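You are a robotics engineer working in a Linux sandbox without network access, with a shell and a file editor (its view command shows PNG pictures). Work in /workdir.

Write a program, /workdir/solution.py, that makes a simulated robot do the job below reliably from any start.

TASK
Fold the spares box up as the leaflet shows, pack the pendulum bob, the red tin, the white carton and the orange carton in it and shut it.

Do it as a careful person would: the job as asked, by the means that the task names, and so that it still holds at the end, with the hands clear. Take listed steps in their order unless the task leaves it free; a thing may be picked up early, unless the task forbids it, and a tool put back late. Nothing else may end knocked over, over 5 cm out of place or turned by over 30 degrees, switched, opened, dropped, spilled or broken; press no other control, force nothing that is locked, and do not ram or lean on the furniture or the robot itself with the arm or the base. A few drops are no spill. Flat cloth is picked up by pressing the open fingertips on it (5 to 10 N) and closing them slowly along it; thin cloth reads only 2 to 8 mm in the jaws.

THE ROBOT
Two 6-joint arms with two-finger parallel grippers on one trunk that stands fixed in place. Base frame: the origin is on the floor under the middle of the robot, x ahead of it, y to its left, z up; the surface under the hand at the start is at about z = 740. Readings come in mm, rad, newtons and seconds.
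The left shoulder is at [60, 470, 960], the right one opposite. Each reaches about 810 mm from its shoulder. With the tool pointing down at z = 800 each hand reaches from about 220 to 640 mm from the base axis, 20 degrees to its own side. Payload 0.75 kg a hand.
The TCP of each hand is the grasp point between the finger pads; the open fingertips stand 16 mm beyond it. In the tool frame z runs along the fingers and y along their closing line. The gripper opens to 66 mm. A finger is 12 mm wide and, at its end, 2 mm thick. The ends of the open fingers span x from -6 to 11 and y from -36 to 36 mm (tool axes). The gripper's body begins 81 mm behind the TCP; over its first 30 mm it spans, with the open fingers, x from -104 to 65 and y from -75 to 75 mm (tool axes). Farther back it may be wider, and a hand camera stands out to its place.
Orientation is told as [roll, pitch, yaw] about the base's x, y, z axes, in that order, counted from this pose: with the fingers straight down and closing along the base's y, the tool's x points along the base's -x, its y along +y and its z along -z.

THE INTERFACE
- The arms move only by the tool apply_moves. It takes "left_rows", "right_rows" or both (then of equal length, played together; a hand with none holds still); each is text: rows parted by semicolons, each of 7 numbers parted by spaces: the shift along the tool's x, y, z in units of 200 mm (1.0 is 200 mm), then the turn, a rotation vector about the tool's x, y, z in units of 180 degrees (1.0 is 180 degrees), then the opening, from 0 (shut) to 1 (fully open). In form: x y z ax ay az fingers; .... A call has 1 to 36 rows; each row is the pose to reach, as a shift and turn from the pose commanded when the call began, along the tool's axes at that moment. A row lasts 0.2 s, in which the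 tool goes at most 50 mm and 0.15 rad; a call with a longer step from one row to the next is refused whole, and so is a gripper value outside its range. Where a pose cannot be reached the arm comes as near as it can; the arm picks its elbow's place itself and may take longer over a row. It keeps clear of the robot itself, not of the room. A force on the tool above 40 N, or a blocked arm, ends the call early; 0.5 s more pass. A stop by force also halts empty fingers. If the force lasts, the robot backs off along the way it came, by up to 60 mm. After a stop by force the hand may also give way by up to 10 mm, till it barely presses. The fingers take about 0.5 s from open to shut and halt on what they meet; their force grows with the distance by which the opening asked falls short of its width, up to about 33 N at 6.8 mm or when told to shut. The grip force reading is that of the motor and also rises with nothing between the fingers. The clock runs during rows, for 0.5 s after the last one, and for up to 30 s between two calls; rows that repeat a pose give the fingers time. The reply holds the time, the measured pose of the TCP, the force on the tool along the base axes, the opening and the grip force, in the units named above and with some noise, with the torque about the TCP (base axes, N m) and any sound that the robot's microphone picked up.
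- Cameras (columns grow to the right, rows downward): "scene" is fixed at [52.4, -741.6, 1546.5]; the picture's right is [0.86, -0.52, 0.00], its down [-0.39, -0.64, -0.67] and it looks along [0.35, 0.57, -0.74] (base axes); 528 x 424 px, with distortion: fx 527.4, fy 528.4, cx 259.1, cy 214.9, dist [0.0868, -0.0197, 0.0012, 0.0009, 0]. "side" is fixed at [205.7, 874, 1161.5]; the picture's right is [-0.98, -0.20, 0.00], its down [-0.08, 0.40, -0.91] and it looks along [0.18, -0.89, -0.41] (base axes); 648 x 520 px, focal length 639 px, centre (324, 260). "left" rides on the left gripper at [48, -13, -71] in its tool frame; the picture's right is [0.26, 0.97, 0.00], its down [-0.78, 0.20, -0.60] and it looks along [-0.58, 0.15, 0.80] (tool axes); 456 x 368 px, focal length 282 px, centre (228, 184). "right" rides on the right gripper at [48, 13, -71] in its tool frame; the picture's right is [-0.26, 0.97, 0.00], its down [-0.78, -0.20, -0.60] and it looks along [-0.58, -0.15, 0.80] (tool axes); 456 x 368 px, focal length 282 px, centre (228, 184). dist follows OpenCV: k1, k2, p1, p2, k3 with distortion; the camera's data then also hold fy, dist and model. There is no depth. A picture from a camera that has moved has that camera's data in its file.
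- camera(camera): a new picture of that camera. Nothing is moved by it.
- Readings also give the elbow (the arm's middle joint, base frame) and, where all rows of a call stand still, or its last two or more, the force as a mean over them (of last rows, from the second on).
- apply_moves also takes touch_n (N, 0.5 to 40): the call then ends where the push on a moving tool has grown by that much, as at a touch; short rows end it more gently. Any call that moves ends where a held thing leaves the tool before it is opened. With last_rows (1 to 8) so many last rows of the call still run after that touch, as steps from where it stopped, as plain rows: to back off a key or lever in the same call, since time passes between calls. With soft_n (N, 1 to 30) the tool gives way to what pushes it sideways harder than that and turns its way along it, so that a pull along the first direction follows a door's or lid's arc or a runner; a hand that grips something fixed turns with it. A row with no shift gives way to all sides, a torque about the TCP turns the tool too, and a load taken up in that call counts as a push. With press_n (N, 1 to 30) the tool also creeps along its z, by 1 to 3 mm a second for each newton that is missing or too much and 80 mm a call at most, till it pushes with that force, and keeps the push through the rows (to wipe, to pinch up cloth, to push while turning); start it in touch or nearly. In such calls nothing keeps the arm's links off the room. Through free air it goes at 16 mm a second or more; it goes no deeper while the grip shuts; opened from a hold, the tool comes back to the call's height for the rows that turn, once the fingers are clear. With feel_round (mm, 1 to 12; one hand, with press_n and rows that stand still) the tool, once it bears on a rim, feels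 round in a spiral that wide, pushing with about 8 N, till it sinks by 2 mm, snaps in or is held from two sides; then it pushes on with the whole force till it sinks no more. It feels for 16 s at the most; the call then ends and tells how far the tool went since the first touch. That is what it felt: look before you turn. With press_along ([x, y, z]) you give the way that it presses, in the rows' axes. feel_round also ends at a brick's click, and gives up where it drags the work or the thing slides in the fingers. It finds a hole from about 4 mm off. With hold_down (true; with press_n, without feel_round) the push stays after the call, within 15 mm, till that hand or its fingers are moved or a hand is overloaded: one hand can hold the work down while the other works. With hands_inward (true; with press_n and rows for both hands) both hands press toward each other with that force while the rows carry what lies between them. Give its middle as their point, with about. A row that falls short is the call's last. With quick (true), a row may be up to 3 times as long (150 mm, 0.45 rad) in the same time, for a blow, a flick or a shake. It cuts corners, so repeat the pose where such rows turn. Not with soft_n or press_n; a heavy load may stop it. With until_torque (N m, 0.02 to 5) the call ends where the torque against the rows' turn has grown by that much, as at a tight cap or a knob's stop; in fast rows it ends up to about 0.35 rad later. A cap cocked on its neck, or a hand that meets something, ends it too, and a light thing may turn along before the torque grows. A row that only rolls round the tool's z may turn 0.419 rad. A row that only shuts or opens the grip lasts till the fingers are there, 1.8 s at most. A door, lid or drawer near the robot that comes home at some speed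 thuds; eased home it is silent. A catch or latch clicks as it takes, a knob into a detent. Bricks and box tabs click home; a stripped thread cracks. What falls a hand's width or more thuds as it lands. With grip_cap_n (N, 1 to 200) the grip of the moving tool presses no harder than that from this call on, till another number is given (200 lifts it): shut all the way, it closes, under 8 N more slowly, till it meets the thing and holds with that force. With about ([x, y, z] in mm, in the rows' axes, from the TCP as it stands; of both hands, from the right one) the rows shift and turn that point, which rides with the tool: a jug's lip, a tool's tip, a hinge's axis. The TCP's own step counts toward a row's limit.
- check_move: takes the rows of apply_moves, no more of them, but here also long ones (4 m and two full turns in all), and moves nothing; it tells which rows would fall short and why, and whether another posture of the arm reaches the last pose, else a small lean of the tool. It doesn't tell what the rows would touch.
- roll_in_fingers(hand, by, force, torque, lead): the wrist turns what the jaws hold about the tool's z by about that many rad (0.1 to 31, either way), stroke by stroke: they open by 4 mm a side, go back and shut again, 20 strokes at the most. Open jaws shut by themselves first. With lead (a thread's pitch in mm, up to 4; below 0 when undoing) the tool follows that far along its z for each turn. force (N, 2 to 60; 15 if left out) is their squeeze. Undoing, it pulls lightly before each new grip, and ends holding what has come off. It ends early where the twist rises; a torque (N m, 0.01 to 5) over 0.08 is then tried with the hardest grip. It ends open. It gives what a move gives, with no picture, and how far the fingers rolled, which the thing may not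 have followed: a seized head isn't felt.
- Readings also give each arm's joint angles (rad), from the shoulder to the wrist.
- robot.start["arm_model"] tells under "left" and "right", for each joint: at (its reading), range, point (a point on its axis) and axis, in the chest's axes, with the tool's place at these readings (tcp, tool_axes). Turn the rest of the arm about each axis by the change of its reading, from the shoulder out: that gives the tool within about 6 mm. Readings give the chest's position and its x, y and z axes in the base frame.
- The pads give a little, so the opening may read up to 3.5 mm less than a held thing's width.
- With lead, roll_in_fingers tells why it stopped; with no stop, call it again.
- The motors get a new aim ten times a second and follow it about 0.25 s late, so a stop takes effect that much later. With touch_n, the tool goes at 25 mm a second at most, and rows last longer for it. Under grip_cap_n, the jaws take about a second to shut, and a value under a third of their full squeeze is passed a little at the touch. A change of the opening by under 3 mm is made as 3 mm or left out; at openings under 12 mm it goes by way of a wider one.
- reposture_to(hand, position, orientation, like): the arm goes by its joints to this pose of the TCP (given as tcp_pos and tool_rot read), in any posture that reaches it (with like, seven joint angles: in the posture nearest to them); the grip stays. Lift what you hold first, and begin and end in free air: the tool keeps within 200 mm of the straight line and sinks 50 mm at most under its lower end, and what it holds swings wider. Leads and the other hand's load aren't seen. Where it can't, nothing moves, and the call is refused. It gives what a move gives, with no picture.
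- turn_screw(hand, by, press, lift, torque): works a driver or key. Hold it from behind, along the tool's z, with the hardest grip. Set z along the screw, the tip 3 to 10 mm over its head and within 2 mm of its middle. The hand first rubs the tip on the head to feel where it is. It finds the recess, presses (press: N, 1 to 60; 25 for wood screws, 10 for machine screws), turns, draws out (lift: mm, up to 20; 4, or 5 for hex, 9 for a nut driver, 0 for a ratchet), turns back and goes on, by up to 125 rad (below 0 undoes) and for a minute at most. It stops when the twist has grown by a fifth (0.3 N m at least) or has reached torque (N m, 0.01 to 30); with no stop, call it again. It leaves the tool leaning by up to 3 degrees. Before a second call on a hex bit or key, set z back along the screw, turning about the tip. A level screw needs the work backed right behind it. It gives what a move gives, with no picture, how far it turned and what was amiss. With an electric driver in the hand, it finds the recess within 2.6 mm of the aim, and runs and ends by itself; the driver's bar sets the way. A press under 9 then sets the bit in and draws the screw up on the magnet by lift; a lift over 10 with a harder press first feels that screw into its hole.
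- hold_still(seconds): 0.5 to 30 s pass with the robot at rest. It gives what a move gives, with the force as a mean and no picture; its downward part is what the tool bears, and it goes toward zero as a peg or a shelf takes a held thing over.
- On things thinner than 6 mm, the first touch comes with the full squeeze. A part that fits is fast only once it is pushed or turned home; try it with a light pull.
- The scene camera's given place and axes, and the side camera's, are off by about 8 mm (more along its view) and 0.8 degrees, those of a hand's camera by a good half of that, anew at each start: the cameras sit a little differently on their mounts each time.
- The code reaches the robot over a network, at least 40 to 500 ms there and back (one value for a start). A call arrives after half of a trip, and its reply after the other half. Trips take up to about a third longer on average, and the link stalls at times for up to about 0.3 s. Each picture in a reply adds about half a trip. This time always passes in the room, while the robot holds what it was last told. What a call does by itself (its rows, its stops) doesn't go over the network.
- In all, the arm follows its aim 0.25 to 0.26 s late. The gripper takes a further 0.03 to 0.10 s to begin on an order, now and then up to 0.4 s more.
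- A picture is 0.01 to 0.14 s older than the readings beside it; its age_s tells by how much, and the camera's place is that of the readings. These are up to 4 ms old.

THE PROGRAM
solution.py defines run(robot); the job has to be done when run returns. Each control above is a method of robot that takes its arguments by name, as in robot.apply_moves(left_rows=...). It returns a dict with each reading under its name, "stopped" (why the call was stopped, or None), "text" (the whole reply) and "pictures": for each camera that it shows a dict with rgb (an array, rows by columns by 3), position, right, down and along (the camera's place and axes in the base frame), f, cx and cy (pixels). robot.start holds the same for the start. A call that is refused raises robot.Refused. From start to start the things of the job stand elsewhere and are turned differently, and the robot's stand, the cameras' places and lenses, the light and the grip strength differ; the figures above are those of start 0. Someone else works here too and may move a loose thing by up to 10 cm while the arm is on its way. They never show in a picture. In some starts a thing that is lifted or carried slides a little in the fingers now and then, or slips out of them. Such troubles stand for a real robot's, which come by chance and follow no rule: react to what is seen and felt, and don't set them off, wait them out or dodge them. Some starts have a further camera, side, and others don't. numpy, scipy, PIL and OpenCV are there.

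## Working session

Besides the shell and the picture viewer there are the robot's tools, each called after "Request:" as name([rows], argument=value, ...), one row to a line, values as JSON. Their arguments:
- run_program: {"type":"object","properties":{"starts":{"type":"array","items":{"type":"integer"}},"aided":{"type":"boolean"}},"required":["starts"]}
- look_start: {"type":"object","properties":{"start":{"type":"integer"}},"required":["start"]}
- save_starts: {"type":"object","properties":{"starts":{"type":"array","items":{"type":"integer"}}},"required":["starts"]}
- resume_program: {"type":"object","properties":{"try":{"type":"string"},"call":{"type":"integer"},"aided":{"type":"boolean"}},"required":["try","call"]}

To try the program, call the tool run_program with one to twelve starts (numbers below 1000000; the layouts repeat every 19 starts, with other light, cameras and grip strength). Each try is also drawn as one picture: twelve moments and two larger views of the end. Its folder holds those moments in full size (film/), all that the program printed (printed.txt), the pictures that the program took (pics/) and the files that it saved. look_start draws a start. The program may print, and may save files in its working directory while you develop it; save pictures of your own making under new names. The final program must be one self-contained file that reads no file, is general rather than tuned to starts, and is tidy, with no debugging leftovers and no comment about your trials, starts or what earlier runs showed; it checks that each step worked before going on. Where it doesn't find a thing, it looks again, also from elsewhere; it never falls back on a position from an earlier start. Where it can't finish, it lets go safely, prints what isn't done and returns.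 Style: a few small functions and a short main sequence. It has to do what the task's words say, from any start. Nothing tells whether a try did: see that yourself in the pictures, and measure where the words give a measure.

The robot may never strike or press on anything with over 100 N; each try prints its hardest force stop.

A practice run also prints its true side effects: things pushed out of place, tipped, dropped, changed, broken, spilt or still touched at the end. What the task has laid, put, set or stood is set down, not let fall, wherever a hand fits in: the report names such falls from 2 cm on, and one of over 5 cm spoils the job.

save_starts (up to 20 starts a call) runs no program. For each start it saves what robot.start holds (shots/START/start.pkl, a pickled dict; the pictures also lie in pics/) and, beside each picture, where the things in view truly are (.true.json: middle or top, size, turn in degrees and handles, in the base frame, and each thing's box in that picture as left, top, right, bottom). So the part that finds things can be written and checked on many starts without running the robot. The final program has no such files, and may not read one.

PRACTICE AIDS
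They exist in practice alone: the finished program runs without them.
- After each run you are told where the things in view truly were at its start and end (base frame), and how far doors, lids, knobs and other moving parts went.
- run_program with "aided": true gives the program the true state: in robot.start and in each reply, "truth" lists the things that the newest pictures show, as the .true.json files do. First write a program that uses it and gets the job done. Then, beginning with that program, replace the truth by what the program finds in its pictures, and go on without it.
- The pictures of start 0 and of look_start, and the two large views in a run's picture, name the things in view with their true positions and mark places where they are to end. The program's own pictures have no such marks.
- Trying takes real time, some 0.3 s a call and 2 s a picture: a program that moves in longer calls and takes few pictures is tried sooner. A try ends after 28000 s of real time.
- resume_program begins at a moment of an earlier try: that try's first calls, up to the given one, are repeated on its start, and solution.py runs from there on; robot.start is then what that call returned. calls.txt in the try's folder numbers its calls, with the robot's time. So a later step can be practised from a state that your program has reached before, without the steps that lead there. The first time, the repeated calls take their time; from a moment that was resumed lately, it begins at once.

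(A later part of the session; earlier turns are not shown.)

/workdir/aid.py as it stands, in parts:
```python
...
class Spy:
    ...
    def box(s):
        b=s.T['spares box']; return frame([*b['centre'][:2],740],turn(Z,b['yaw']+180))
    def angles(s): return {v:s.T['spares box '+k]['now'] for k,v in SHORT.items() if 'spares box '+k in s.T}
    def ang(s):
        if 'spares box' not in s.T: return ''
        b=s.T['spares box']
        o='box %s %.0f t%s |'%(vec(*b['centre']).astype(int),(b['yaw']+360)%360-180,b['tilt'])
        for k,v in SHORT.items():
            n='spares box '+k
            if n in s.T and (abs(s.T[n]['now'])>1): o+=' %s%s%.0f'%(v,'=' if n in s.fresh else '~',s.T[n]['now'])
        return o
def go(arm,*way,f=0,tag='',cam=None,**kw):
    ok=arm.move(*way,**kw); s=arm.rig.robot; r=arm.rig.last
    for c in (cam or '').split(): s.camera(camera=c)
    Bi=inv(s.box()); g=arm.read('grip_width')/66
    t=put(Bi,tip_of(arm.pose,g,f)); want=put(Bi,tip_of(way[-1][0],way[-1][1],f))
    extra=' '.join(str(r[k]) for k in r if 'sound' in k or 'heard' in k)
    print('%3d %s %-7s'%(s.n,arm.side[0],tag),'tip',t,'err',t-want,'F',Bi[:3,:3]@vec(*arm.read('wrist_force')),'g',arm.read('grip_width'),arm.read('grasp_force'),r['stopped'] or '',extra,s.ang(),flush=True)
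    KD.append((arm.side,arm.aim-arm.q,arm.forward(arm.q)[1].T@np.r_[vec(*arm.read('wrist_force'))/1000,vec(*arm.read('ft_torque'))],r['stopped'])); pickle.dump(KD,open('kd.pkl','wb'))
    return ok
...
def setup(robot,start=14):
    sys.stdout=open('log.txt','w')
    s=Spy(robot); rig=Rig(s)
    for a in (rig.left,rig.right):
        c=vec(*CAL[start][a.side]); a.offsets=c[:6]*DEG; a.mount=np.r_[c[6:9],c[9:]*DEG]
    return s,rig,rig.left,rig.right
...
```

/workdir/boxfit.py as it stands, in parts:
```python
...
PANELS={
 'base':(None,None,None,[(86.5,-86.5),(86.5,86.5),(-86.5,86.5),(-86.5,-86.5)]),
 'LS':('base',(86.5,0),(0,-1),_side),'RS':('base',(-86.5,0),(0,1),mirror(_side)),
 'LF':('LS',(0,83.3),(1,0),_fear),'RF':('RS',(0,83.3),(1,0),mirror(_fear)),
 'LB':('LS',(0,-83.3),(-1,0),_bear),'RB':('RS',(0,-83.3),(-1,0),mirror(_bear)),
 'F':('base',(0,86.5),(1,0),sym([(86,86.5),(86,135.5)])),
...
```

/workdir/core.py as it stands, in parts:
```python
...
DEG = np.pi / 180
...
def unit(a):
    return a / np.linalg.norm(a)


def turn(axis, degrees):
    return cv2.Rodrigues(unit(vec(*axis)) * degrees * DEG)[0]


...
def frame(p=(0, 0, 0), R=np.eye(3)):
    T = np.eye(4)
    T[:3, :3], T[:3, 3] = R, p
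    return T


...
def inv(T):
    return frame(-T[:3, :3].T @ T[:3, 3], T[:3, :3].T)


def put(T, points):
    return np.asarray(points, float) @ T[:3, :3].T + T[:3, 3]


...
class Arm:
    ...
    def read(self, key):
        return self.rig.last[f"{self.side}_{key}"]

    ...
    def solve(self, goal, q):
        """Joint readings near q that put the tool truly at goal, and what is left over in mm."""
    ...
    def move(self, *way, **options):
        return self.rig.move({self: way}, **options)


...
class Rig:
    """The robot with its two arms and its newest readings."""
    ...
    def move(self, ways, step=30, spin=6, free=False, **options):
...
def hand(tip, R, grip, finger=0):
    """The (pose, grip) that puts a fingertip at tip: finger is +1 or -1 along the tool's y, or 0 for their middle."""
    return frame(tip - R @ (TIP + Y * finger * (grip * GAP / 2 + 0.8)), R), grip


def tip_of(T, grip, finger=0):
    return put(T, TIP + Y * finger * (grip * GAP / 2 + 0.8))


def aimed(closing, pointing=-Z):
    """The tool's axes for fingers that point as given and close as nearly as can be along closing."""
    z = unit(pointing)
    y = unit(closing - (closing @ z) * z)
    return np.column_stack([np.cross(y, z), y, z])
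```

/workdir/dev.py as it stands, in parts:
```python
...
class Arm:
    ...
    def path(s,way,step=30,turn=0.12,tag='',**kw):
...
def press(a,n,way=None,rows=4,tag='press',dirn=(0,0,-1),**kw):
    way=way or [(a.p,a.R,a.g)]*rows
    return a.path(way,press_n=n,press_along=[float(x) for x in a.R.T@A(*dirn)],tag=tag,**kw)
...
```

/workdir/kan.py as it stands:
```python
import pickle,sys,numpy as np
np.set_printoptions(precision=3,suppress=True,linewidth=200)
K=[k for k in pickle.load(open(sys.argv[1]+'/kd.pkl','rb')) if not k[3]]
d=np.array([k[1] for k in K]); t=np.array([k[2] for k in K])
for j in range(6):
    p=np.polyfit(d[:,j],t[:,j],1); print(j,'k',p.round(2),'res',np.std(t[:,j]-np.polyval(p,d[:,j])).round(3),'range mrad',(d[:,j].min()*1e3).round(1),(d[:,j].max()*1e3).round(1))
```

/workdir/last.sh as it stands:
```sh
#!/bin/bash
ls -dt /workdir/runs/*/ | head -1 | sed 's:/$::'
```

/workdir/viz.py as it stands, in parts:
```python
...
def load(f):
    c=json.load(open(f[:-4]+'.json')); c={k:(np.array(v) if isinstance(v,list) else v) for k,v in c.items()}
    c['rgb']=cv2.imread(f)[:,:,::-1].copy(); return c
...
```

Request:
run_program(starts=[14], aided=true)

```text
start 14: the program ran to its end; ended at 61 s after 41 calls; force stops 0; side effects: none; picture: runs/015_start14/film.png
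truly, at the start (base frame, mm): spares box middle [365.0, -130.0, 741.0], turned 171.0 degrees; pendulum bob middle [343.0, 99.0, 749.0], turned -134.0 degrees; spares box inside top [365.0, -131.0, 743.0], turned 171.0 degrees; red tin middle [439.0, 160.0, 749.0], turned 12.0 degrees; white carton middle [322.0, 244.0, 749.0], turned 73.0 degrees; orange carton middle [583.0, -30.0, 750.0], turned -1.0 degrees; spares box right side middle [255.0, -112.0, 741.0], turned to 0.0 degrees (shut 90.0, open 0.0); spares box back wall middle [348.0, -240.0, 741.0], turned to -0.0 degrees (shut 90.0, open 0.0); spares box front wall middle [382.0, -20.0, 741.0], turned to -0.0 degrees (shut 90.0, open 0.0); spares box right back ear middle [238.0, -222.0, 741.0], turned to 0.0 degrees (shut 90.0, open 0.0); spares box left side middle [475.0, -147.0, 741.0], turned to 0.0 degrees (shut 90.0, open 0.0); spares box right front ear middle [273.0, -1.0, 741.0], turned to -0.0 degrees (shut 90.0, open 0.0); spares box wall top middle [387.0, 8.0, 741.0], turned to -0.0 degrees (shut 90.0, open 0.0); spares box left back ear middle [458.0, -256.0, 741.0], turned to 0.0 degrees (shut 90.0, open 0.0); spares box inner wall middle [391.0, 35.0, 741.0], turned to 0.0 degrees (shut 90.0, open 0.0); spares box left front ear middle [492.0, -36.0, 741.0], turned to -0.0 degrees (shut 90.0, open 0.0)
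truly, at the end (base frame, mm): spares box middle [353.0, -132.0, 742.0], turned 172.0 degrees; pendulum bob middle [343.0, 99.0, 749.0], turned -134.0 degrees; spares box inside top [352.0, -134.0, 743.0], turned 172.0 degrees; red tin middle [439.0, 160.0, 749.0], turned 12.0 degrees; white carton middle [322.0, 244.0, 749.0], turned 73.0 degrees; orange carton middle [583.0, -30.0, 750.0], turned -1.0 degrees; spares box left side middle [463.0, -147.0, 742.0], turned to 0.4 degrees (shut 90.0, open 0.0); spares box left front ear middle [478.0, -35.0, 742.0], turned to 0.4 degrees (shut 90.0, open 0.0); spares box left back ear middle [448.0, -257.0, 742.0], turned to 0.2 degrees (shut 90.0, open 0.0); spares box front wall middle [367.0, -22.0, 742.0], turned to 0.3 degrees (shut 90.0, open 0.0); spares box back wall middle [338.0, -242.0, 741.0], turned to -0.0 degrees (shut 90.0, open 0.0); spares box wall top middle [371.0, 6.0, 742.0], turned to 0.0 degrees (shut 90.0, open 0.0); spares box inner wall middle [375.0, 33.0, 742.0], turned to -0.0 degrees (shut 90.0, open 0.0); spares box left lid wing middle [424.0, -364.0, 742.0], turned to 0.0 degrees (shut 90.0, open 0.0); spares box right side middle [242.0, -117.0, 742.0], turned to 0.1 degrees (shut 90.0, open 0.0); spares box lid middle [324.0, -347.0, 741.0], turned to 0.0 degrees (shut 90.0, open 0.0)
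truly, parts that move: spares box right side turns from 90 (shut) to 0 (open) degrees: 0 at the start, 0 to 0.1 on the way, 0.1 at the end; spares box back wall turns from 90 (shut) to 0 (open) degrees: -0 at the start, -0 to 0.1 on the way, -0 at the end; spares box front wall turns from 90 (shut) to 0 (open) degrees: -0 at the start, -0 to 0.3 on the way, 0.3 at the end; spares box right back ear turns from 90 (shut) to 0 (open) degrees: 0 at the start, 0 to 0 on the way, 0 at the end; spares box left side turns from 90 (shut) to 0 (open) degrees: 0 at the start, 0 to 12.9 on the way, 0.4 at the end; spares box right front ear turns from 90 (shut) to 0 (open) degrees: -0 at the start, -0 to 0.2 on the way, 0.2 at the end; spares box wall top turns from 90 (shut) to 0 (open) degrees: -0 at the start, -0 to -0 on the way, 0 at the end; spares box left back ear turns from 90 (shut) to 0 (open) degrees: 0 at the start, 0 to 0.2 on the way, 0.2 at the end
```

```bash
cd /workdir && d=$(./last.sh) && cat $d/log.txt | sed 's/err \[[^]]*\]//'
```

```text
--- tilt 3.3 cap 5
  2 r         tip [76.1  0.3 10.6]  F [3.1 3.7 3.9] g 65.9 0.1   box [ 365 -130  741] -9 t0 |
  3 r press   tip [79.2  1.7  2. ]  F [ 7.6  6.1 16.2] g 65.6 0.1   box [ 365 -130  741] -9 t0 |
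  4 r close   tip [78.9  1.7  2.6]  F [12.3 11.6  4.3] g 55.9 0.1   box [ 366 -130  741] -9 t0 |
  5 r cap     tip [81.4  2.3  2.3]  F [7.9 8.  5.9] g 50.0 3.7   box [ 365 -130  741] -9 t0 |
  7 r roll0   tip [81.5  2.   2.3]  F [11.6 11.   4.7] g 49.7 4.7   box [ 365 -130  741] -9 t0 | LS=4
      B [132.8   1.6   3.1]
  9 r roll2   tip [81.9  1.8  2.5]  F [ 9.7 10.1  5.1] g 49.7 3.9   box [ 365 -130  741] -9 t0 | LS=6
      B [133.1   1.4   5.4]
 11 r roll4   tip [82.5  2.   2.8]  F [10.6 10.2  4.5] g 49.7 3.5   box [ 365 -130  741] -9 t0 | LS=8
      B [133.6   1.6   7.3]
 13 r roll6   tip [80.7  1.8  2.4]  F [9.1 9.3 4.5] g 48.3 0.1   box [ 366 -130  741] -9 t0 |
      B [130.3   1.6   8.4]
 15 r roll8   tip [81.1 -0.1  2.1]  F [4.4 6.1 4.1] g 25.1 0.4   box [ 372 -128  741] -9 t0 |
      B [107.5  -0.    6.2]
 16 r open    tip [79.3  0.5  2.4]  F [6.6 6.3 5. ] g 65.3 0.1   box [ 361 -130  741] -8 t0 |
 17 r away    tip [82.4  0.2 58.2]  F [-2.3 -0.8 -6.4] g 65.9 0.0   box [ 359 -130  741] -8 t0 |
--- tilt 3.3 cap 12
 19 r         tip [76.1 -1.6  9.9]  F [2.5 2.5 4.5] g 65.9 0.0   box [ 359 -130  741] -8 t0 |
 20 r press   tip [78.6  3.7  2.1]  F [ 6.3  5.3 24.5] g 65.6 0.0   box [ 359 -130  741] -8 t0 |
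 21 r close   tip [77.7  3.5  1.8]  F [10.2  7.4 12.1] g 54.8 0.0   box [ 360 -130  741] -8 t0 |
 22 r cap     tip [78.   2.8  2.3]  F [ 7.8  6.5 13.6] g 53.5 9.5   box [ 360 -130  741] -8 t0 |
 24 r roll0   tip [78.3  3.3  2.3]  F [ 8.8  8.1 12.7] g 53.2 9.7   box [ 360 -130  741] -8 t0 | LS=4
      B [133.    2.6   3.9]
 26 r roll4   tip [77.8  3.1  1.8]  F [ 7.7  7.2 13.3] g 53.2 10.0   box [ 360 -130  741] -8 t0 | LS=8
      B [132.3   2.3   7. ]
 28 r roll8   tip [77.4  3.4  2.2]  F [ 2.6  1.1 13.4] g 52.9 9.5   box [ 360 -130  741] -8 t0 | LS=13
      B [131.1   2.7  11.2]
 30 r roll12  tip [78.7  4.8  2.2]  F [-2.   1.3 12.7] g 31.6 0.0   box [ 364 -130  741] -9 t0 |
      B [111.    5.    9.8]
 31 r open    tip [77.   4.1  2.7]  F [ 3.1 -0.3 12.9] g 65.1 0.0   box [ 359 -131  741] -8 t0 |
 32 r away    tip [80.7  1.4 59.2]  F [-11.3 -11.7   0.5] g 65.9 0.0   box [ 356 -131  741] -8 t0 |
--- tilt 3.3 cap 8
 34 r         tip [75.9 -1.   7.3]  F [1.6 0.7 3.4] g 65.9 0.1   box [ 356 -131  741] -8 t0 |
 35 r press   tip [76.2  2.   1.7]  F [ 7.4  4.2 23.9] g 65.9 0.0   box [ 356 -131  741] -8 t0 |
 36 r close   tip [76.5  2.   1.9]  F [ 9.9  6.9 11.2] g 55.4 0.1   box [ 356 -131  741] -8 t0 |
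 37 r cap     tip [77.   2.   2.3]  F [ 5.8  5.3 11.5] g 54.5 7.4   box [ 356 -131  741] -8 t0 |
 39 r roll16  tip [76.7  0.7  2.5]  F [ 0.1  1.6 10.3] g 36.2 0.1   box [ 360 -130  741] -8 t0 |
      B [112.7   0.5  14. ]
 40 r open    tip [76.3  2.2  2.6]  F [ 2.5 -0.5 12.5] g 65.1 0.1   box [ 355 -131  741] -8 t0 |
 41 r away    tip [78.7  1.1 60.5]  F [-11.6 -12.4   1.8] g 65.9 0.1   box [ 353 -132  742] -8 t0 |
```

```bash
cd /workdir && sed -i "s/o+=' %s%s%.0f'%/o+=' %s%s%.1f'%/" aid.py && cat > solution.py <<'EOF'
import sys; sys.path.insert(0,'/workdir')
from aid import *
def run(robot):
    s,rig,L,R=setup(robot)
    for tilt,cap,deep,seq in ((3.5,20,-22,(4,10,14,18,22,26,30,35,40,45)),(3.5,30,-28,(4,10,14,18,22,26,30,35,40,45))):
        print('--- tilt',tilt,'cap',cap)
        B=s.box(); u,v=B[:3,0],B[:3,1]; P=lambda *a: put(B,a)
        def Rt(a): return turn(v,-a)@turn(u,-15)@aimed(u)
        R.move(hand(P(76,0,40),Rt(-tilt),1,-1),free=True,grip_cap_n=cap)
        go(R,hand(P(76,0,10),Rt(-tilt),1,-1),f=-1,free=True)
        A=P(76+deep*.5,deep*.35,deep)
        go(R,hand(P(76,0,3),Rt(-tilt),1,-1),hand(A,Rt(-tilt),1,-1),f=-1,step=3,tag='press')
        g=0.83
        T=hand(A,Rt(-tilt),g,-1)[0]
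        go(R,(T,g),f=-1,step=2,tag='close')
        go(R,(T,0),(T,0),(T,0),(T,0),f=-1,step=2,tag='cap')
        for a in seq:
            go(R,(hand(A,Rt(a),g,-1)[0],0),f=-1,spin=4,tag='roll%d'%a,cam='right')
            print('      B',put(inv(s.box()),tip_of(R.pose,R.read('grip_width')/66,1)))
            if R.read('grip_width')<40: break
        go(R,(hand(A,Rt(a),g,-1)[0],1),f=-1,tag='open')
        go(R,hand(P(76,0,60),Rt(0),1,-1),f=-1,tag='away')
EOF
```

```text
(no output)
```

Request:
run_program(starts=[14], aided=true)

```text
start 14: the program ran to its end; ended at 31 s after 18 calls; force stops 1, the hardest at 40 N; side effects: none; picture: runs/016_start14/film.png
truly, at the start (base frame, mm): spares box middle [365.0, -130.0, 741.0], turned 171.0 degrees; pendulum bob middle [343.0, 99.0, 749.0], turned -134.0 degrees; spares box inside top [365.0, -131.0, 743.0], turned 171.0 degrees; red tin middle [439.0, 160.0, 749.0], turned 12.0 degrees; white carton middle [322.0, 244.0, 749.0], turned 73.0 degrees; orange carton middle [583.0, -30.0, 750.0], turned -1.0 degrees; spares box right side middle [255.0, -112.0, 741.0], turned to 0.0 degrees (shut 90.0, open 0.0); spares box back wall middle [348.0, -240.0, 741.0], turned to -0.0 degrees (shut 90.0, open 0.0); spares box front wall middle [382.0, -20.0, 741.0], turned to -0.0 degrees (shut 90.0, open 0.0); spares box right back ear middle [238.0, -222.0, 741.0], turned to 0.0 degrees (shut 90.0, open 0.0); spares box left side middle [475.0, -147.0, 741.0], turned to 0.0 degrees (shut 90.0, open 0.0); spares box right front ear middle [273.0, -1.0, 741.0], turned to -0.0 degrees (shut 90.0, open 0.0); spares box wall top middle [387.0, 8.0, 741.0], turned to -0.0 degrees (shut 90.0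, open 0.0); spares box left back ear middle [458.0, -256.0, 741.0], turned to 0.0 degrees (shut 90.0, open 0.0); spares box inner wall middle [391.0, 35.0, 741.0], turned to 0.0 degrees (shut 90.0, open 0.0); spares box left front ear middle [492.0, -36.0, 741.0], turned to -0.0 degrees (shut 90.0, open 0.0)
truly, at the end (base frame, mm): spares box middle [314.0, -131.0, 742.0], turned 173.0 degrees; pendulum bob middle [343.0, 99.0, 749.0], turned -134.0 degrees; spares box inside top [314.0, -133.0, 743.0], turned 173.0 degrees; red tin middle [439.0, 160.0, 749.0], turned 12.0 degrees; white carton middle [322.0, 244.0, 749.0], turned 73.0 degrees; orange carton middle [583.0, -30.0, 750.0], turned -1.0 degrees; spares box left side middle [424.0, -145.0, 741.0], turned to -0.0 degrees (shut 90.0, open 0.0); spares box left front ear middle [438.0, -33.0, 742.0], turned to 1.1 degrees (shut 90.0, open 0.0); spares box left back ear middle [410.0, -255.0, 742.0], turned to 1.1 degrees (shut 90.0, open 0.0); spares box front wall middle [328.0, -21.0, 742.0], turned to 0.1 degrees (shut 90.0, open 0.0); spares box wall top middle [331.0, 7.0, 742.0], turned to 0.0 degrees (shut 90.0, open 0.0); spares box back wall middle [300.0, -241.0, 742.0], turned to -0.0 degrees (shut 90.0, open 0.0); spares box inner wall middle [335.0, 34.0, 742.0], turned to 0.0 degrees (shut 90.0, open 0.0); spares box left lid wing middle [387.0, -362.0, 742.0], turned to 0.2 degrees (shut 90.0, open 0.0); spares box right side middle [204.0, -117.0, 742.0], turned to 0.0 degrees (shut 90.0, open 0.0); spares box leaflet middle [774.0, -206.0, 873.0], turned -92.0 degrees
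truly, parts that move: spares box right side turns from 90 (shut) to 0 (open) degrees: 0 at the start, 0 to 0 on the way, 0 at the end; spares box back wall turns from 90 (shut) to 0 (open) degrees: -0 at the start, -0 to 0.1 on the way, -0 at the end; spares box front wall turns from 90 (shut) to 0 (open) degrees: -0 at the start, -0 to 0.2 on the way, 0.1 at the end; spares box right back ear turns from 90 (shut) to 0 (open) degrees: 0 at the start, 0 to 0 on the way, 0 at the end; spares box left side turns from 90 (shut) to 0 (open) degrees: 0 at the start, -0.2 to 7.7 on the way, -0 at the end; spares box right front ear turns from 90 (shut) to 0 (open) degrees: -0 at the start, -0 to 0.1 on the way, 0.1 at the end; spares box wall top turns from 90 (shut) to 0 (open) degrees: -0 at the start, -0 to -0 on the way, 0 at the end; spares box left back ear turns from 90 (shut) to 0 (open) degrees: 0 at the start, 0 to 1.2 on the way, 1.1 at the end
```

```bash
cd /workdir && d=$(./last.sh) && cat $d/log.txt | sed 's/err \[[^]]*\]//'
```

```text
--- tilt 3.5 cap 20
  2 r         tip [75.7  0.5 10.1]  F [1.5 2.1 3.7] g 65.9 0.1   box [ 365 -130  741] -9 t0 |
  3 r press   tip [77.5  2.8  3.6]  F [12.4 13.2 14.6] g 65.6 0.1   box [ 365 -130  741] -9 t0 |
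  4 r close   tip [78.1  2.5  3.6]  F [11.5 13.  14.3] g 54.3 0.1   box [ 365 -130  741] -9 t0 |
  5 r cap     tip [92.4  0.6  3.1]  F [ 6.6  6.1 15.8] g 38.6 17.6   box [ 360 -129  741] -9 t0 | LS=1.3
  7 r roll4   tip [92.2  0.3  3.8]  F [ 9.4  9.9 16.4] g 38.6 18.8   box [ 360 -129  741] -9 t0 | LS=7.7
      B [132.2   0.3   7.9]
  8 r open    tip [91.5  1.5  2.9]  F [ 6.8  4.7 14.3] g 65.1 0.0   box [ 350 -129  741] -9 t0 |
  9 r away    tip [94.1  7.2 69.1]  F [ -8.3 -11.5  -1.9] g 65.9 0.1   box [ 347 -130  742] -9 t0 |
--- tilt 3.5 cap 30
 11 r         tip [74.2 -0.6  8.6]  F [3.4 4.4 1.9] g 65.9 0.0   box [ 347 -130  742] -9 t0 |
 12 r press   tip [77.7  1.8  3. ]  F [ 9.3 12.6 32.1] g 65.9 0.1   box [ 347 -130  741] -9 t0 |
 13 r close   tip [77.5  1.   2.8]  F [ 9.9 10.6 20.3] g 54.5 0.1   box [ 347 -130  741] -9 t0 |
 14 r cap     tip [109.5   0.5   4. ]  F [-4.  -3.9  1.9] g 17.0 0.0 stopped in row 1 (right hand): the force on the tool passed its limit at 40 N (the readings are from after the stop); the commanded pose is now the measured one  box [ 335 -130  742] -8 t0 | LF=1.3 LB=1.2
 16 r roll4   tip [119.2   1.3   2.2]  F [ 6.8 10.1 38.2] g 0.0 25.5   box [ 335 -130  742] -8 t0 | LF=1.2 LB=1.2
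      B [120.8   1.3   2.4]
 17 r open    tip [113.8   3.3   4.4]  F [-0.7 -4.2  3.2] g 65.9 0.0   box [ 315 -131  741] -7 t0 | LF=1.1 LB=1.1
 18 r away    tip [123.5  10.7  90.5]  F [ 0.9 -0.1 -7.6] g 65.9 0.0   box [ 314 -131  742] -7 t0 | LF=1.1 LB=1.1
```

```bash
cd /workdir && cat > off.py <<'EOF'
# offline helpers: a fake robot for kinematics
import pickle
from core import *
np.set_printoptions(precision=2,suppress=True,linewidth=200)
class Fake:
    def __init__(s,n): s.start=pickle.load(open(f'/workdir/shots/{n}/start.pkl','rb'))
def rig(n=14): return Rig(Fake(n))
def lean(direction,deg): return -Z*np.cos(deg*DEG)+unit(direction)*np.sin(deg*DEG)
EOF
python3 - <<'EOF'
from off import *
r=rig(); R=r.right; print(R.limits.T, R.q)
B=frame([365,-130,740],turn(Z,-9)); u,v=B[:3,0],B[:3,1]
for sg in (1,-1):
    q=R.q
    for a in (0,10,20,30,40,50):
        q,m=R.solve(hand(put(B,(76,0,0)),aimed(sg*u,lean(u,a)),.83,-sg)[0],q); print(sg,a,q,round(m,1))
EOF
```

```text
[[-3.05 -1.82  0.03 -3.05 -1.83 -3.05]
 [ 3.05  1.22  3.11  3.05  2.2   3.05]] [0.91 0.29 1.22 0.   1.64 0.9 ]
1 0 [0.67 0.85 1.28 0.   1.01 2.39] 0.0
1 10 [ 0.72  0.77  1.43 -0.18  0.84  2.56] 0.0
1 20 [ 0.79  0.72  1.56 -0.44  0.7   2.83] 0.0
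1 30 [ 0.85  0.69  1.66 -0.78  0.64  3.01] 25.0
1 40 [ 0.92  0.7   1.74 -1.13  0.67  3.01] 80.8
1 50 [ 0.98  0.73  1.79 -1.41  0.78  3.01] 126.4
-1 0 [ 0.67  0.86  1.26 -0.    1.03 -0.74] 0.0
-1 10 [ 0.73  0.78  1.41 -0.18  0.85 -0.57] 0.0
-1 20 [ 0.79  0.73  1.54 -0.44  0.72 -0.31] 0.0
-1 30 [ 0.86  0.7   1.64 -0.77  0.66  0.03] 0.0
-1 40 [ 0.92  0.71  1.71 -1.12  0.68  0.4 ] 0.0
-1 50 [ 0.98  0.74  1.76 -1.39  0.79  0.7 ] 0.0
```

```bash
cd /workdir && cat > solution.py <<'EOF'
import sys; sys.path.insert(0,'/workdir')
from aid import *
def run(robot):
    s,rig,L,R=setup(robot)
    seq=(4,8,11,14,17,20,24,28,32,36,40,45,50)
    for tilt,cap,deep in ((3.3,13,-22),(3.3,17,-26),(3.3,7,-18)):
        print('--- tilt',tilt,'cap',cap)
        B=s.box(); u,v=B[:3,0],B[:3,1]; P=lambda *a: put(B,a)
        def Rt(a): return aimed(-u,lean(u,a))
        R.move(hand(P(76,0,40),Rt(-tilt),1,1),free=True,grip_cap_n=cap)
        go(R,hand(P(76,0,10),Rt(-tilt),1,1),f=1,free=True)
        A=P(76+deep*.5,deep*.35,deep)
        go(R,hand(P(76,0,3),Rt(-tilt),1,1),hand(A,Rt(-tilt),1,1),f=1,step=3,tag='press')
        g=0.83
        T=hand(A,Rt(-tilt),g,1)[0]
        go(R,(T,g),f=1,step=2,tag='close')
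        go(R,(T,0),(T,0),(T,0),(T,0),f=1,step=2,tag='cap')
        for a in seq:
            go(R,(hand(A,Rt(a),g,1)[0],0),f=1,spin=4,tag='roll%d'%a,cam='right')
            print('      B',put(inv(s.box()),tip_of(R.pose,R.read('grip_width')/66,-1)))
            if s.angles()['LS']<2: break
        go(R,(hand(A,Rt(a),g,1)[0],1),f=1,tag='open')
        go(R,hand(P(76,0,60),Rt(0),1,1),f=1,tag='away')
EOF
```

```text
(no output)
```

Request:
run_program(starts=[14], aided=true)

```text
start 14: the program ran to its end; ended at 84 s after 75 calls; force stops 0; side effects: none; picture: runs/017_start14/film.png
truly, at the start (base frame, mm): spares box middle [365.0, -130.0, 741.0], turned 171.0 degrees; pendulum bob middle [343.0, 99.0, 749.0], turned -134.0 degrees; spares box inside top [365.0, -131.0, 743.0], turned 171.0 degrees; red tin middle [439.0, 160.0, 749.0], turned 12.0 degrees; white carton middle [322.0, 244.0, 749.0], turned 73.0 degrees; orange carton middle [583.0, -30.0, 750.0], turned -1.0 degrees; spares box right side middle [255.0, -112.0, 741.0], turned to 0.0 degrees (shut 90.0, open 0.0); spares box back wall middle [348.0, -240.0, 741.0], turned to -0.0 degrees (shut 90.0, open 0.0); spares box front wall middle [382.0, -20.0, 741.0], turned to -0.0 degrees (shut 90.0, open 0.0); spares box right back ear middle [238.0, -222.0, 741.0], turned to 0.0 degrees (shut 90.0, open 0.0); spares box left side middle [475.0, -147.0, 741.0], turned to 0.0 degrees (shut 90.0, open 0.0); spares box right front ear middle [273.0, -1.0, 741.0], turned to -0.0 degrees (shut 90.0, open 0.0); spares box wall top middle [387.0, 8.0, 741.0], turned to -0.0 degrees (shut 90.0, open 0.0); spares box left back ear middle [458.0, -256.0, 741.0], turned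 to 0.0 degrees (shut 90.0, open 0.0); spares box inner wall middle [391.0, 35.0, 741.0], turned to 0.0 degrees (shut 90.0, open 0.0); spares box left front ear middle [492.0, -36.0, 741.0], turned to -0.0 degrees (shut 90.0, open 0.0)
truly, at the end (base frame, mm): spares box middle [352.0, -137.0, 742.0], turned 172.0 degrees; pendulum bob middle [343.0, 99.0, 749.0], turned -134.0 degrees; spares box inside top [352.0, -139.0, 743.0], turned 172.0 degrees; red tin middle [439.0, 160.0, 749.0], turned 12.0 degrees; white carton middle [322.0, 244.0, 749.0], turned 73.0 degrees; orange carton middle [583.0, -30.0, 750.0], turned -1.0 degrees; spares box left side middle [462.0, -154.0, 743.0], turned to 3.2 degrees (shut 90.0, open 0.0); spares box left front ear middle [478.0, -42.0, 743.0], turned to -0.0 degrees (shut 90.0, open 0.0); spares box left back ear middle [446.0, -263.0, 743.0], turned to 0.4 degrees (shut 90.0, open 0.0); spares box front wall middle [368.0, -27.0, 742.0], turned to 0.0 degrees (shut 90.0, open 0.0); spares box back wall middle [336.0, -247.0, 742.0], turned to -0.0 degrees (shut 90.0, open 0.0); spares box wall top middle [372.0, 0.0, 742.0], turned to 0.0 degrees (shut 90.0, open 0.0); spares box inner wall middle [376.0, 27.0, 742.0], turned to 0.0 degrees (shut 90.0, open 0.0); spares box right side middle [242.0, -121.0, 742.0], turned to 0.1 degrees (shut 90.0, open 0.0); spares box left lid wing middle [420.0, -370.0, 742.0], turned to 0.1 degrees (shut 90.0, open 0.0); spares box right front ear middle [259.0, -10.0, 742.0], turned to 0.1 degrees (shut 90.0, open 0.0)
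truly, parts that move: spares box right side turns from 90 (shut) to 0 (open) degrees: 0 at the start, 0 to 0.1 on the way, 0.1 at the end; spares box back wall turns from 90 (shut) to 0 (open) degrees: -0 at the start, -0 to 0.2 on the way, -0 at the end; spares box front wall turns from 90 (shut) to 0 (open) degrees: -0 at the start, -0 to 0.2 on the way, 0 at the end; spares box right back ear turns from 90 (shut) to 0 (open) degrees: 0 at the start, 0 to 0 on the way, 0 at the end; spares box left side turns from 90 (shut) to 0 (open) degrees: 0 at the start, 0 to 17.7 on the way, 3.2 at the end; spares box right front ear turns from 90 (shut) to 0 (open) degrees: -0 at the start, -0 to 0.1 on the way, 0.1 at the end; spares box wall top turns from 90 (shut) to 0 (open) degrees: -0 at the start, -0 to -0 on the way, 0 at the end; spares box left back ear turns from 90 (shut) to 0 (open) degrees: 0 at the start, 0 to 0.4 on the way, 0.4 at the end
```

```bash
cd /workdir && d=$(./last.sh) && cat $d/log.txt | sed 's/err \[[^]]*\]//'
```

```text
--- tilt 3.3 cap 13
  2 r         tip [75.5 -1.7  9.8]  F [2.8 4.1 3.8] g 65.9 0.1   box [ 365 -130  741] -9 t0 |
  3 r press   tip [78.   0.7  1.7]  F [ 8.6  5.7 30.1] g 65.9 0.1   box [ 365 -130  741] -9 t0 |
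  4 r close   tip [77.4  0.8  2.1]  F [ 8.3  6.6 17.3] g 55.1 0.1   box [ 366 -130  741] -9 t0 |
  5 r cap     tip [77.6  0.4  2.4]  F [ 4.7  2.4 18.1] g 53.5 12.8   box [ 366 -130  741] -9 t0 |
  7 r roll4   tip [78.   0.5  1.9]  F [ 1.   0.6 20.3] g 36.5 0.0   box [ 369 -129  741] -9 t0 |
      B [115.8   0.5   5.9]
  8 r open    tip [78.4  1.3  2.9]  F [ 1.7 -0.9 15.7] g 65.1 0.2   box [ 363 -130  741] -9 t0 |
  9 r away    tip [79.7  1.3 56.7]  F [-0.3 -0.  -7.3] g 65.9 0.1   box [ 360 -130  741] -9 t0 |
--- tilt 3.3 cap 17
 11 r         tip [75.8  0.4 11. ]  F [1.3 3.5 4.5] g 65.9 0.1   box [ 360 -130  741] -9 t0 |
 12 r press   tip [76.6  0.2  1.6]  F [ 8.6  5.2 37.7] g 65.9 0.3   box [ 360 -130  741] -9 t0 |
 13 r close   tip [75.9 -0.   1.5]  F [ 7.4  5.3 22. ] g 55.4 2.5   box [ 361 -130  741] -9 t0 | LS=1.2
 14 r cap     tip [75.8  0.   1.8]  F [ 0.3 -2.7 23.6] g 54.8 14.9   box [ 361 -130  741] -9 t0 | LS=1.4
 16 r roll4   tip [76.3  0.2  1.9]  F [ 5.5  4.7 24.1] g 54.5 16.4   box [ 361 -130  741] -9 t0 | LS=10.0
      B [132.    0.1   8.4]
 18 r roll8   tip [75.9  0.1  2.1]  F [ 4.7  4.  23.1] g 54.3 15.3   box [ 361 -130  741] -9 t0 | LS=14.4
      B [130.9  -0.1  12.3]
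 20 r roll11  tip [76.8  0.   2.3]  F [ 3.4  3.7 24.7] g 54.0 15.0   box [ 361 -130  741] -9 t0 | LS=17.7
      B [130.9  -0.2  15.3]
 22 r roll14  tip [83.4  1.2  2.3]  F [ 3.4  2.9 19.6] g 39.7 0.1   box [ 360 -130  741] -9 t0 | LS=2.7
      B [123.    0.7  14.2]
 24 r roll17  tip [82.   0.4  2.9]  F [ 0.9  4.2 16.7] g 13.0 0.1   box [ 368 -130  741] -9 t0 | LS=2.7
      B [95.8  0.4  7.6]
 26 r roll20  tip [83.   0.2  2.6]  F [ 2.5  7.  12.4] g 0.0 0.1   box [ 371 -130  741] -9 t0 | LS=2.7
      B [84.5  0.2  3.1]
 28 r roll24  tip [82.2  0.1  2.8]  F [ 2.2  7.  10.8] g 0.0 0.0   box [ 371 -130  741] -9 t0 | LS=2.8
      B [83.6  0.1  3.5]
 30 r roll28  tip [81.6  0.2  2.2]  F [ 4.5 11.4  4.9] g 0.0 0.0   box [ 371 -130  741] -9 t0 | LS=2.8
      B [83.   0.2  3. ]
 32 r roll32  tip [81.5  1.1  3.3]  F [2.5 5.3 4.5] g 0.0 0.1   box [ 369 -131  741] -10 t0 | LS=2.8
      B [82.9  1.1  4.2]
 34 r roll36  tip [81.2  0.6  2. ]  F [ 1.   3.8 12.7] g 0.0 0.0   box [ 369 -132  741] -10 t0 | LS=2.8
      B [82.5  0.6  2.9]
 36 r roll40  tip [80.1  0.8  2.2]  F [4.3 6.2 8.8] g 0.0 0.0   box [ 369 -132  741] -10 t0 | LS=2.8
      B [81.3  0.8  3.3]
 38 r roll45  tip [80.7  0.1  2.5]  F [3.9 4.9 9.2] g 0.0 0.1   box [ 367 -133  741] -10 t0 | LS=2.8
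      B [81.8  0.1  3.6]
 40 r roll50  tip [79.7 -0.9  3.3]  F [ 2.4  3.4 11.6] g 0.0 0.0   box [ 366 -134  741] -10 t0 | LS=2.8
      B [80.7 -0.9  4.6]
 41 r open    tip [79.6 -0.   2.1]  F [ 4.  -2.4 27.4] g 62.1 0.0   box [ 366 -134  741] -10 t0 | LS=2.8
 42 r away    tip [84.6  2.5 59. ]  F [-10.1 -10.8   1.5] g 65.9 0.1   box [ 351 -135  741] -8 t0 | LS=2.8
--- tilt 3.3 cap 7
 44 r         tip [75.9 -0.7  8.5]  F [1.7 1.3 4.1] g 65.9 0.0   box [ 351 -135  741] -8 t0 | LS=2.8
 45 r press   tip [76.4  1.1  1.3]  F [ 6.3  3.7 25.8] g 65.9 0.1   box [ 351 -135  741] -8 t0 | LS=2.8
 46 r close   tip [75.8  1.2  2.2]  F [ 7.4  6.3 14.9] g 55.4 2.7   box [ 352 -135  741] -8 t0 | LS=2.8
 47 r cap     tip [75.2  1.6  2.7]  F [ 5.1  4.2 13.3] g 55.1 6.9   box [ 352 -135  741] -8 t0 | LS=2.9
 49 r roll4   tip [75.3  0.8  2.4]  F [ 6.4  6.2 14.6] g 54.8 5.7   box [ 352 -135  741] -8 t0 | LS=11.4
      B [131.4   0.4   8.1]
 51 r roll8   tip [75.7  0.6  2. ]  F [ 5.5  6.3 14.2] g 54.5 5.3   box [ 352 -135  741] -8 t0 | LS=15.7
      B [131.    0.1  11.3]
 53 r roll11  tip [76.3  1.1  2.9]  F [5.1 6.9 5.2] g 45.9 0.1   box [ 353 -135  741] -8 t0 | LS=3.2
      B [122.6   0.9  13.6]
 55 r roll14  tip [75.7  1.9  3. ]  F [-1.6 -1.  10.9] g 25.9 0.7   box [ 359 -134  741] -9 t0 | LS=3.2
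      B [102.2   2.4  10.4]
 57 r roll17  tip [80.8 -0.7  2.8]  F [-2.  -3.5  4.7] g 0.0 1.7   box [ 365 -134  741] -9 t0 | LS=3.2
      B [82.3 -0.7  3.3]
 59 r roll20  tip [81.2  0.7  2.2]  F [4.  8.2 5. ] g 0.0 2.3   box [ 366 -135  741] -10 t0 | LS=3.2
      B [82.7  0.8  2.7]
 61 r roll24  tip [80.9  0.7  2.7]  F [ 5.7 10.2  0.9] g 0.0 1.5   box [ 366 -135  741] -10 t0 | LS=3.2
      B [82.4  0.8  3.3]
 63 r roll28  tip [80.1 -0.2  2.6]  F [ 5.8 11.5 -1.8] g 0.0 1.9   box [ 366 -135  741] -10 t0 | LS=3.2
      B [81.5 -0.2  3.4]
 65 r roll32  tip [79.7  0.2  2.9]  F [ 5.2  8.4 -3.3] g 0.0 1.7   box [ 364 -137  741] -10 t0 | LS=3.2
      B [81.   0.3  3.7]
 67 r roll36  tip [79.2 -2.1  2.4]  F [2.8 1.6 5.9] g 0.0 1.7   box [ 364 -137  741] -10 t0 | LS=3.2
      B [80.5 -2.1  3.4]
 69 r roll40  tip [77.9 -3.3  2.5]  F [1.8 3.3 4.6] g 0.0 1.5   box [ 364 -137  741] -10 t0 | LS=3.2
      B [79.1 -3.2  3.6]
 71 r roll45  tip [74.6 -2.5  3. ]  F [1.4 1.9 3.5] g 0.0 1.7   box [ 364 -137  741] -10 t0 | LS=3.2
      B [75.7 -2.5  4.2]
 73 r roll50  tip [72.7 -3.   5.1]  F [1.6 2.5 3.1] g 0.0 1.3   box [ 364 -137  741] -10 t0 | LS=3.2
      B [73.7 -3.   6.3]
 74 r open    tip [72.6 -3.1  2. ]  F [ 1.3 -0.6 22.7] g 62.9 0.1   box [ 363 -137  741] -10 t0 | LS=3.2
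 75 r away    tip [74.6  2.3 61.4]  F [-10.9 -12.4   1.3] g 65.9 0.1   box [ 352 -137  742] -8 t0 | LS=3.2
```

```bash
cd /workdir
cat > layouts.py <<'EOF'
import json,glob,cv2,numpy as np
from boxfit import PANELS
ims=[]
S=0.27
def px(p): return (int((560-p[1])*S),int((900-p[0])*S))
names=set()
for n in range(19):
    T={}
    for f in glob.glob(f'shots/{n}/pics/*.true.json'):
        for t in json.load(open(f))['things']: T[t['name']]=t
    im=np.full((int(900*S),int(1400*S),3),255,np.uint8)
    for x in (215,400,600): cv2.line(im,px((x,560)),px((x,-840)),(220,220,220),1)
    for y in (400,200,0,-200,-400,-600): cv2.line(im,px((0,y)),px((900,y)),(220,220,220),1)
    for y in (470,-470): cv2.circle(im,px((60,y)),int(600*S),(255,200,200),1)
    b=T['spares box']; th=np.radians(b['yaw']+180); R=np.array([[np.cos(th),-np.sin(th)],[np.sin(th),np.cos(th)]])
    for P in PANELS.values(): cv2.polylines(im,[np.array([px(R@p+b['centre'][:2]) for p in P[3]])],True,(40,100,160),1)
    for k,t in T.items():
        if k.startswith('spares box') and 'leaflet' not in k or 'size' not in t or 'centre' not in t: continue
        names.add(k)
        th=np.radians(t['yaw']); R=np.array([[np.cos(th),-np.sin(th)],[np.sin(th),np.cos(th)]]); a,c=np.array(t['size'][:2])/2
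        col=(0,0,255) if k in('pendulum bob','red tin','white carton','orange carton') else (0,140,0)
        cv2.polylines(im,[np.array([px(R@p+t['centre'][:2]) for p in((a,c),(-a,c),(-a,-c),(a,-c))])],True,col,1)
        cv2.putText(im,k.split()[-1][:2] if 'carton' not in k else k[:2],px(t['centre']),0,0.35,col,1)
    cv2.putText(im,str(n),(3,15),0,0.6,(0,0,0),2); cv2.rectangle(im,(0,0),im.shape[1::-1],(0,0,0),1); ims.append(im)
ims.append(ims[0]*0)
cv2.imwrite('v/a.png',np.vstack([np.hstack(ims[i:i+4]) for i in range(0,20,4)])); print(names)
EOF
python3 layouts.py
```

```text
{'red tin', 'white carton', 'orange carton', 'pendulum spider', 'spares box leaflet', 'pendulum bob', 'gilt bezel ring'}
```

View /workdir/v/a.png

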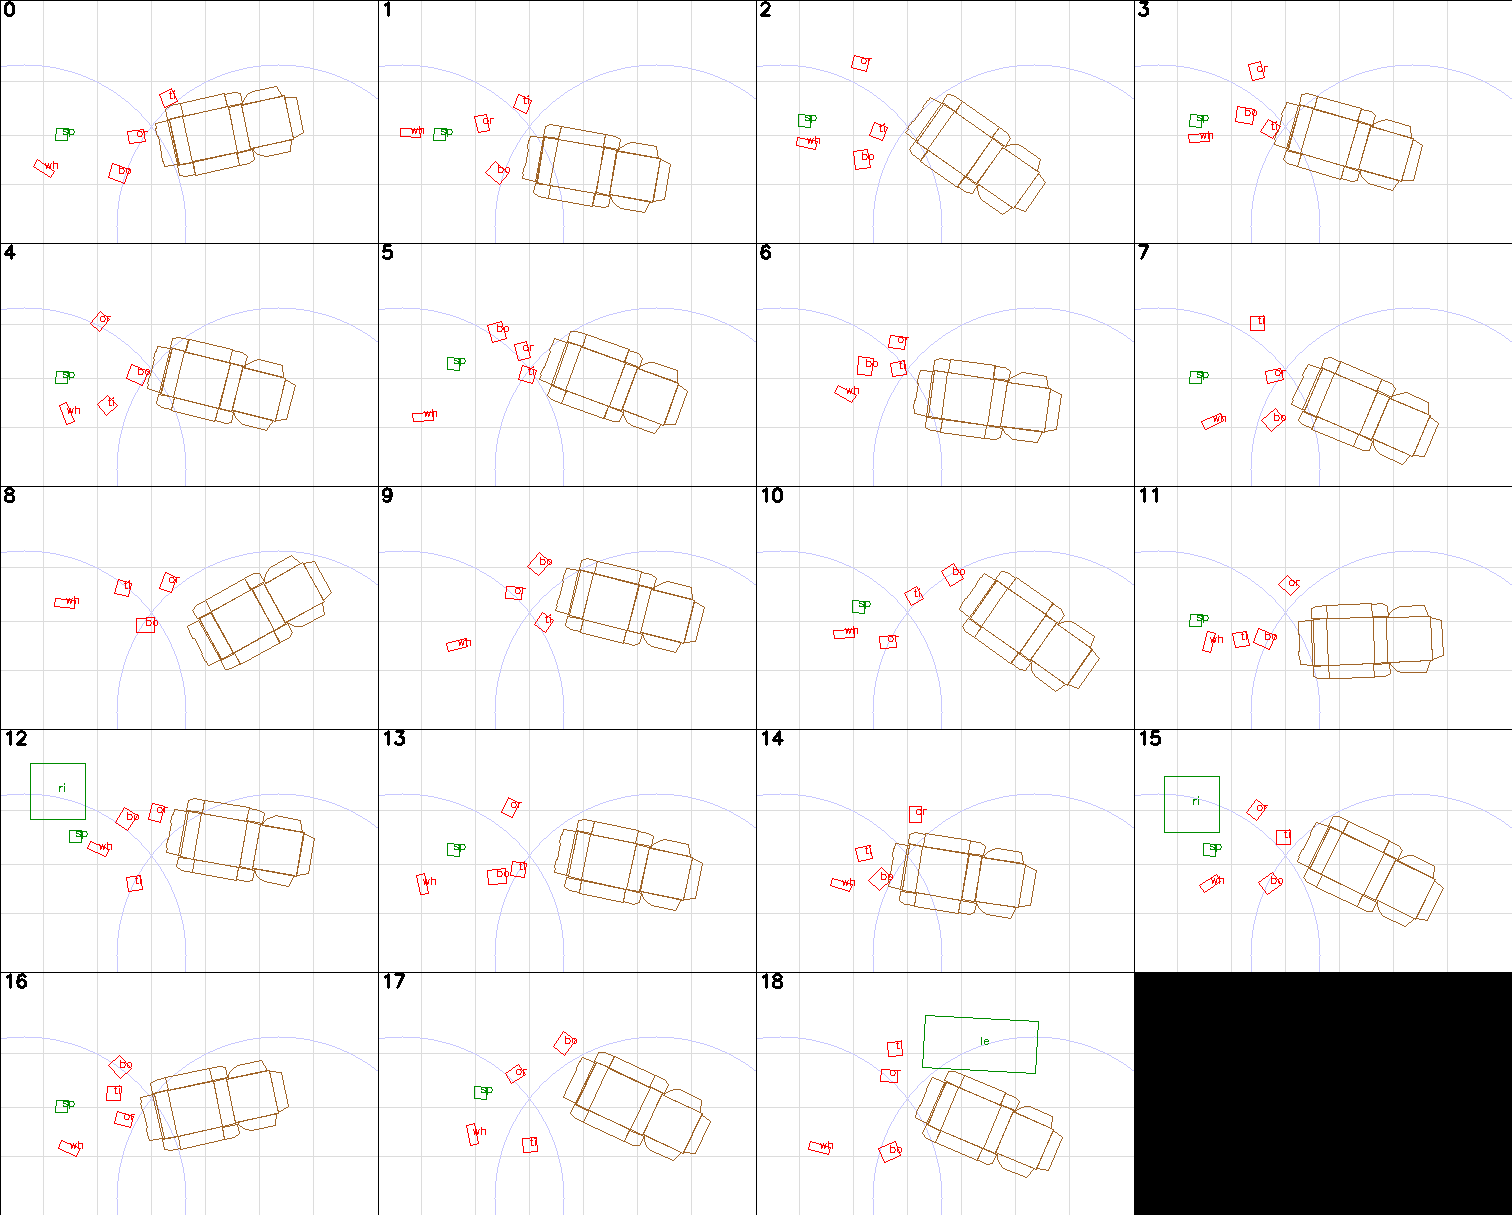

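```bash
cd /workdir && python3 kan.py runs/017_start14 && python3 - <<'EOF'
import pickle,numpy as np
np.set_printoptions(precision=2,suppress=True,linewidth=200)
K=pickle.load(open('runs/017_start14/kd.pkl','rb'))
for k in K[::3]: print((k[1]*1000).round(1),k[2])
EOF
```

```text
0 k [-81.89   0.24] res 0.503 range mrad -8.2 30.7
1 k [-305.16   -0.09] res 2.009 range mrad -18.5 55.2
2 k [-283.25   -0.33] res 1.206 range mrad -22.2 31.5
3 k [-45.89   0.  ] res 0.245 range mrad -6.1 44.9
4 k [-28.92  -0.45] res 1.243 range mrad -35.8 14.7
5 k [-6.13 -0.01] res 0.07 range mrad -16.0 20.1
[-2.9 10.7  8.5 -4.5 -5.5 -4.5] [ 0.31 -2.69 -2.37  0.21 -0.67  0.04]
[11.9 30.8 17.2  1.2 -1.5  1.6] [-1.01 -9.8  -5.78 -0.13 -0.39 -0.01]
[ -6.  -18.5 -13.4   6.5  11.3 -12. ] [ 0.13  3.68  1.88 -0.01 -0.15 -0.03]
[ 11.9  33.7  25.4   2.4 -11.6  13.8] [ -1.01 -12.31  -7.95   0.05  -0.96  -0.04]
[ 8.8 37.6 20.9  5.8 -9.9  7.8] [ -0.59 -12.12  -7.5   -0.3   -0.84  -0.01]
[-2.  29.  13.2 11.7 -3.2 -2.5] [ 0.82 -8.8  -5.53 -0.6  -0.72 -0.04]
[ 0.3 12.2 17.4 12.   4.3  2.7] [ 1.56 -4.79 -5.93 -0.79 -1.73  0.04]
[ 2.8 22.  15.6 28.4  4.9 -6.5] [ 0.27 -6.05 -5.29 -1.25 -0.32  0.02]
[ 30.7  48.3  26.   44.9 -35.8  20.1] [ -2.59 -12.92  -6.03  -2.19   4.4   -0.4 ]
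[  7.6  41.6  25.7   1.9 -15.4  -8.6] [ -1.1  -13.55  -7.9    0.08  -0.25  -0.02]
[  5.3  23.1  20.    2.2 -12.2  -2.5] [-0.44 -8.43 -6.36 -0.1  -1.26  0.01]
[ -8.2  21.7   8.8  11.1  -6.1 -10.1] [ 0.27 -5.   -2.08 -0.1   0.12  0.01]
[-0.7  0.5 18.9  6.  -9.3  0.3] [ 0.68 -2.51 -4.57 -0.57 -1.63 -0.01]
[ 5.2 14.6 10.1  8.5  1.6 -2.5] [-0.48 -3.57 -2.68 -0.57 -0.15  0.03]
[ 3.1 10.3  9.2  0.1 -0.6  7.1] [ 0.17 -2.1  -1.86 -0.46 -0.1   0.07]
```

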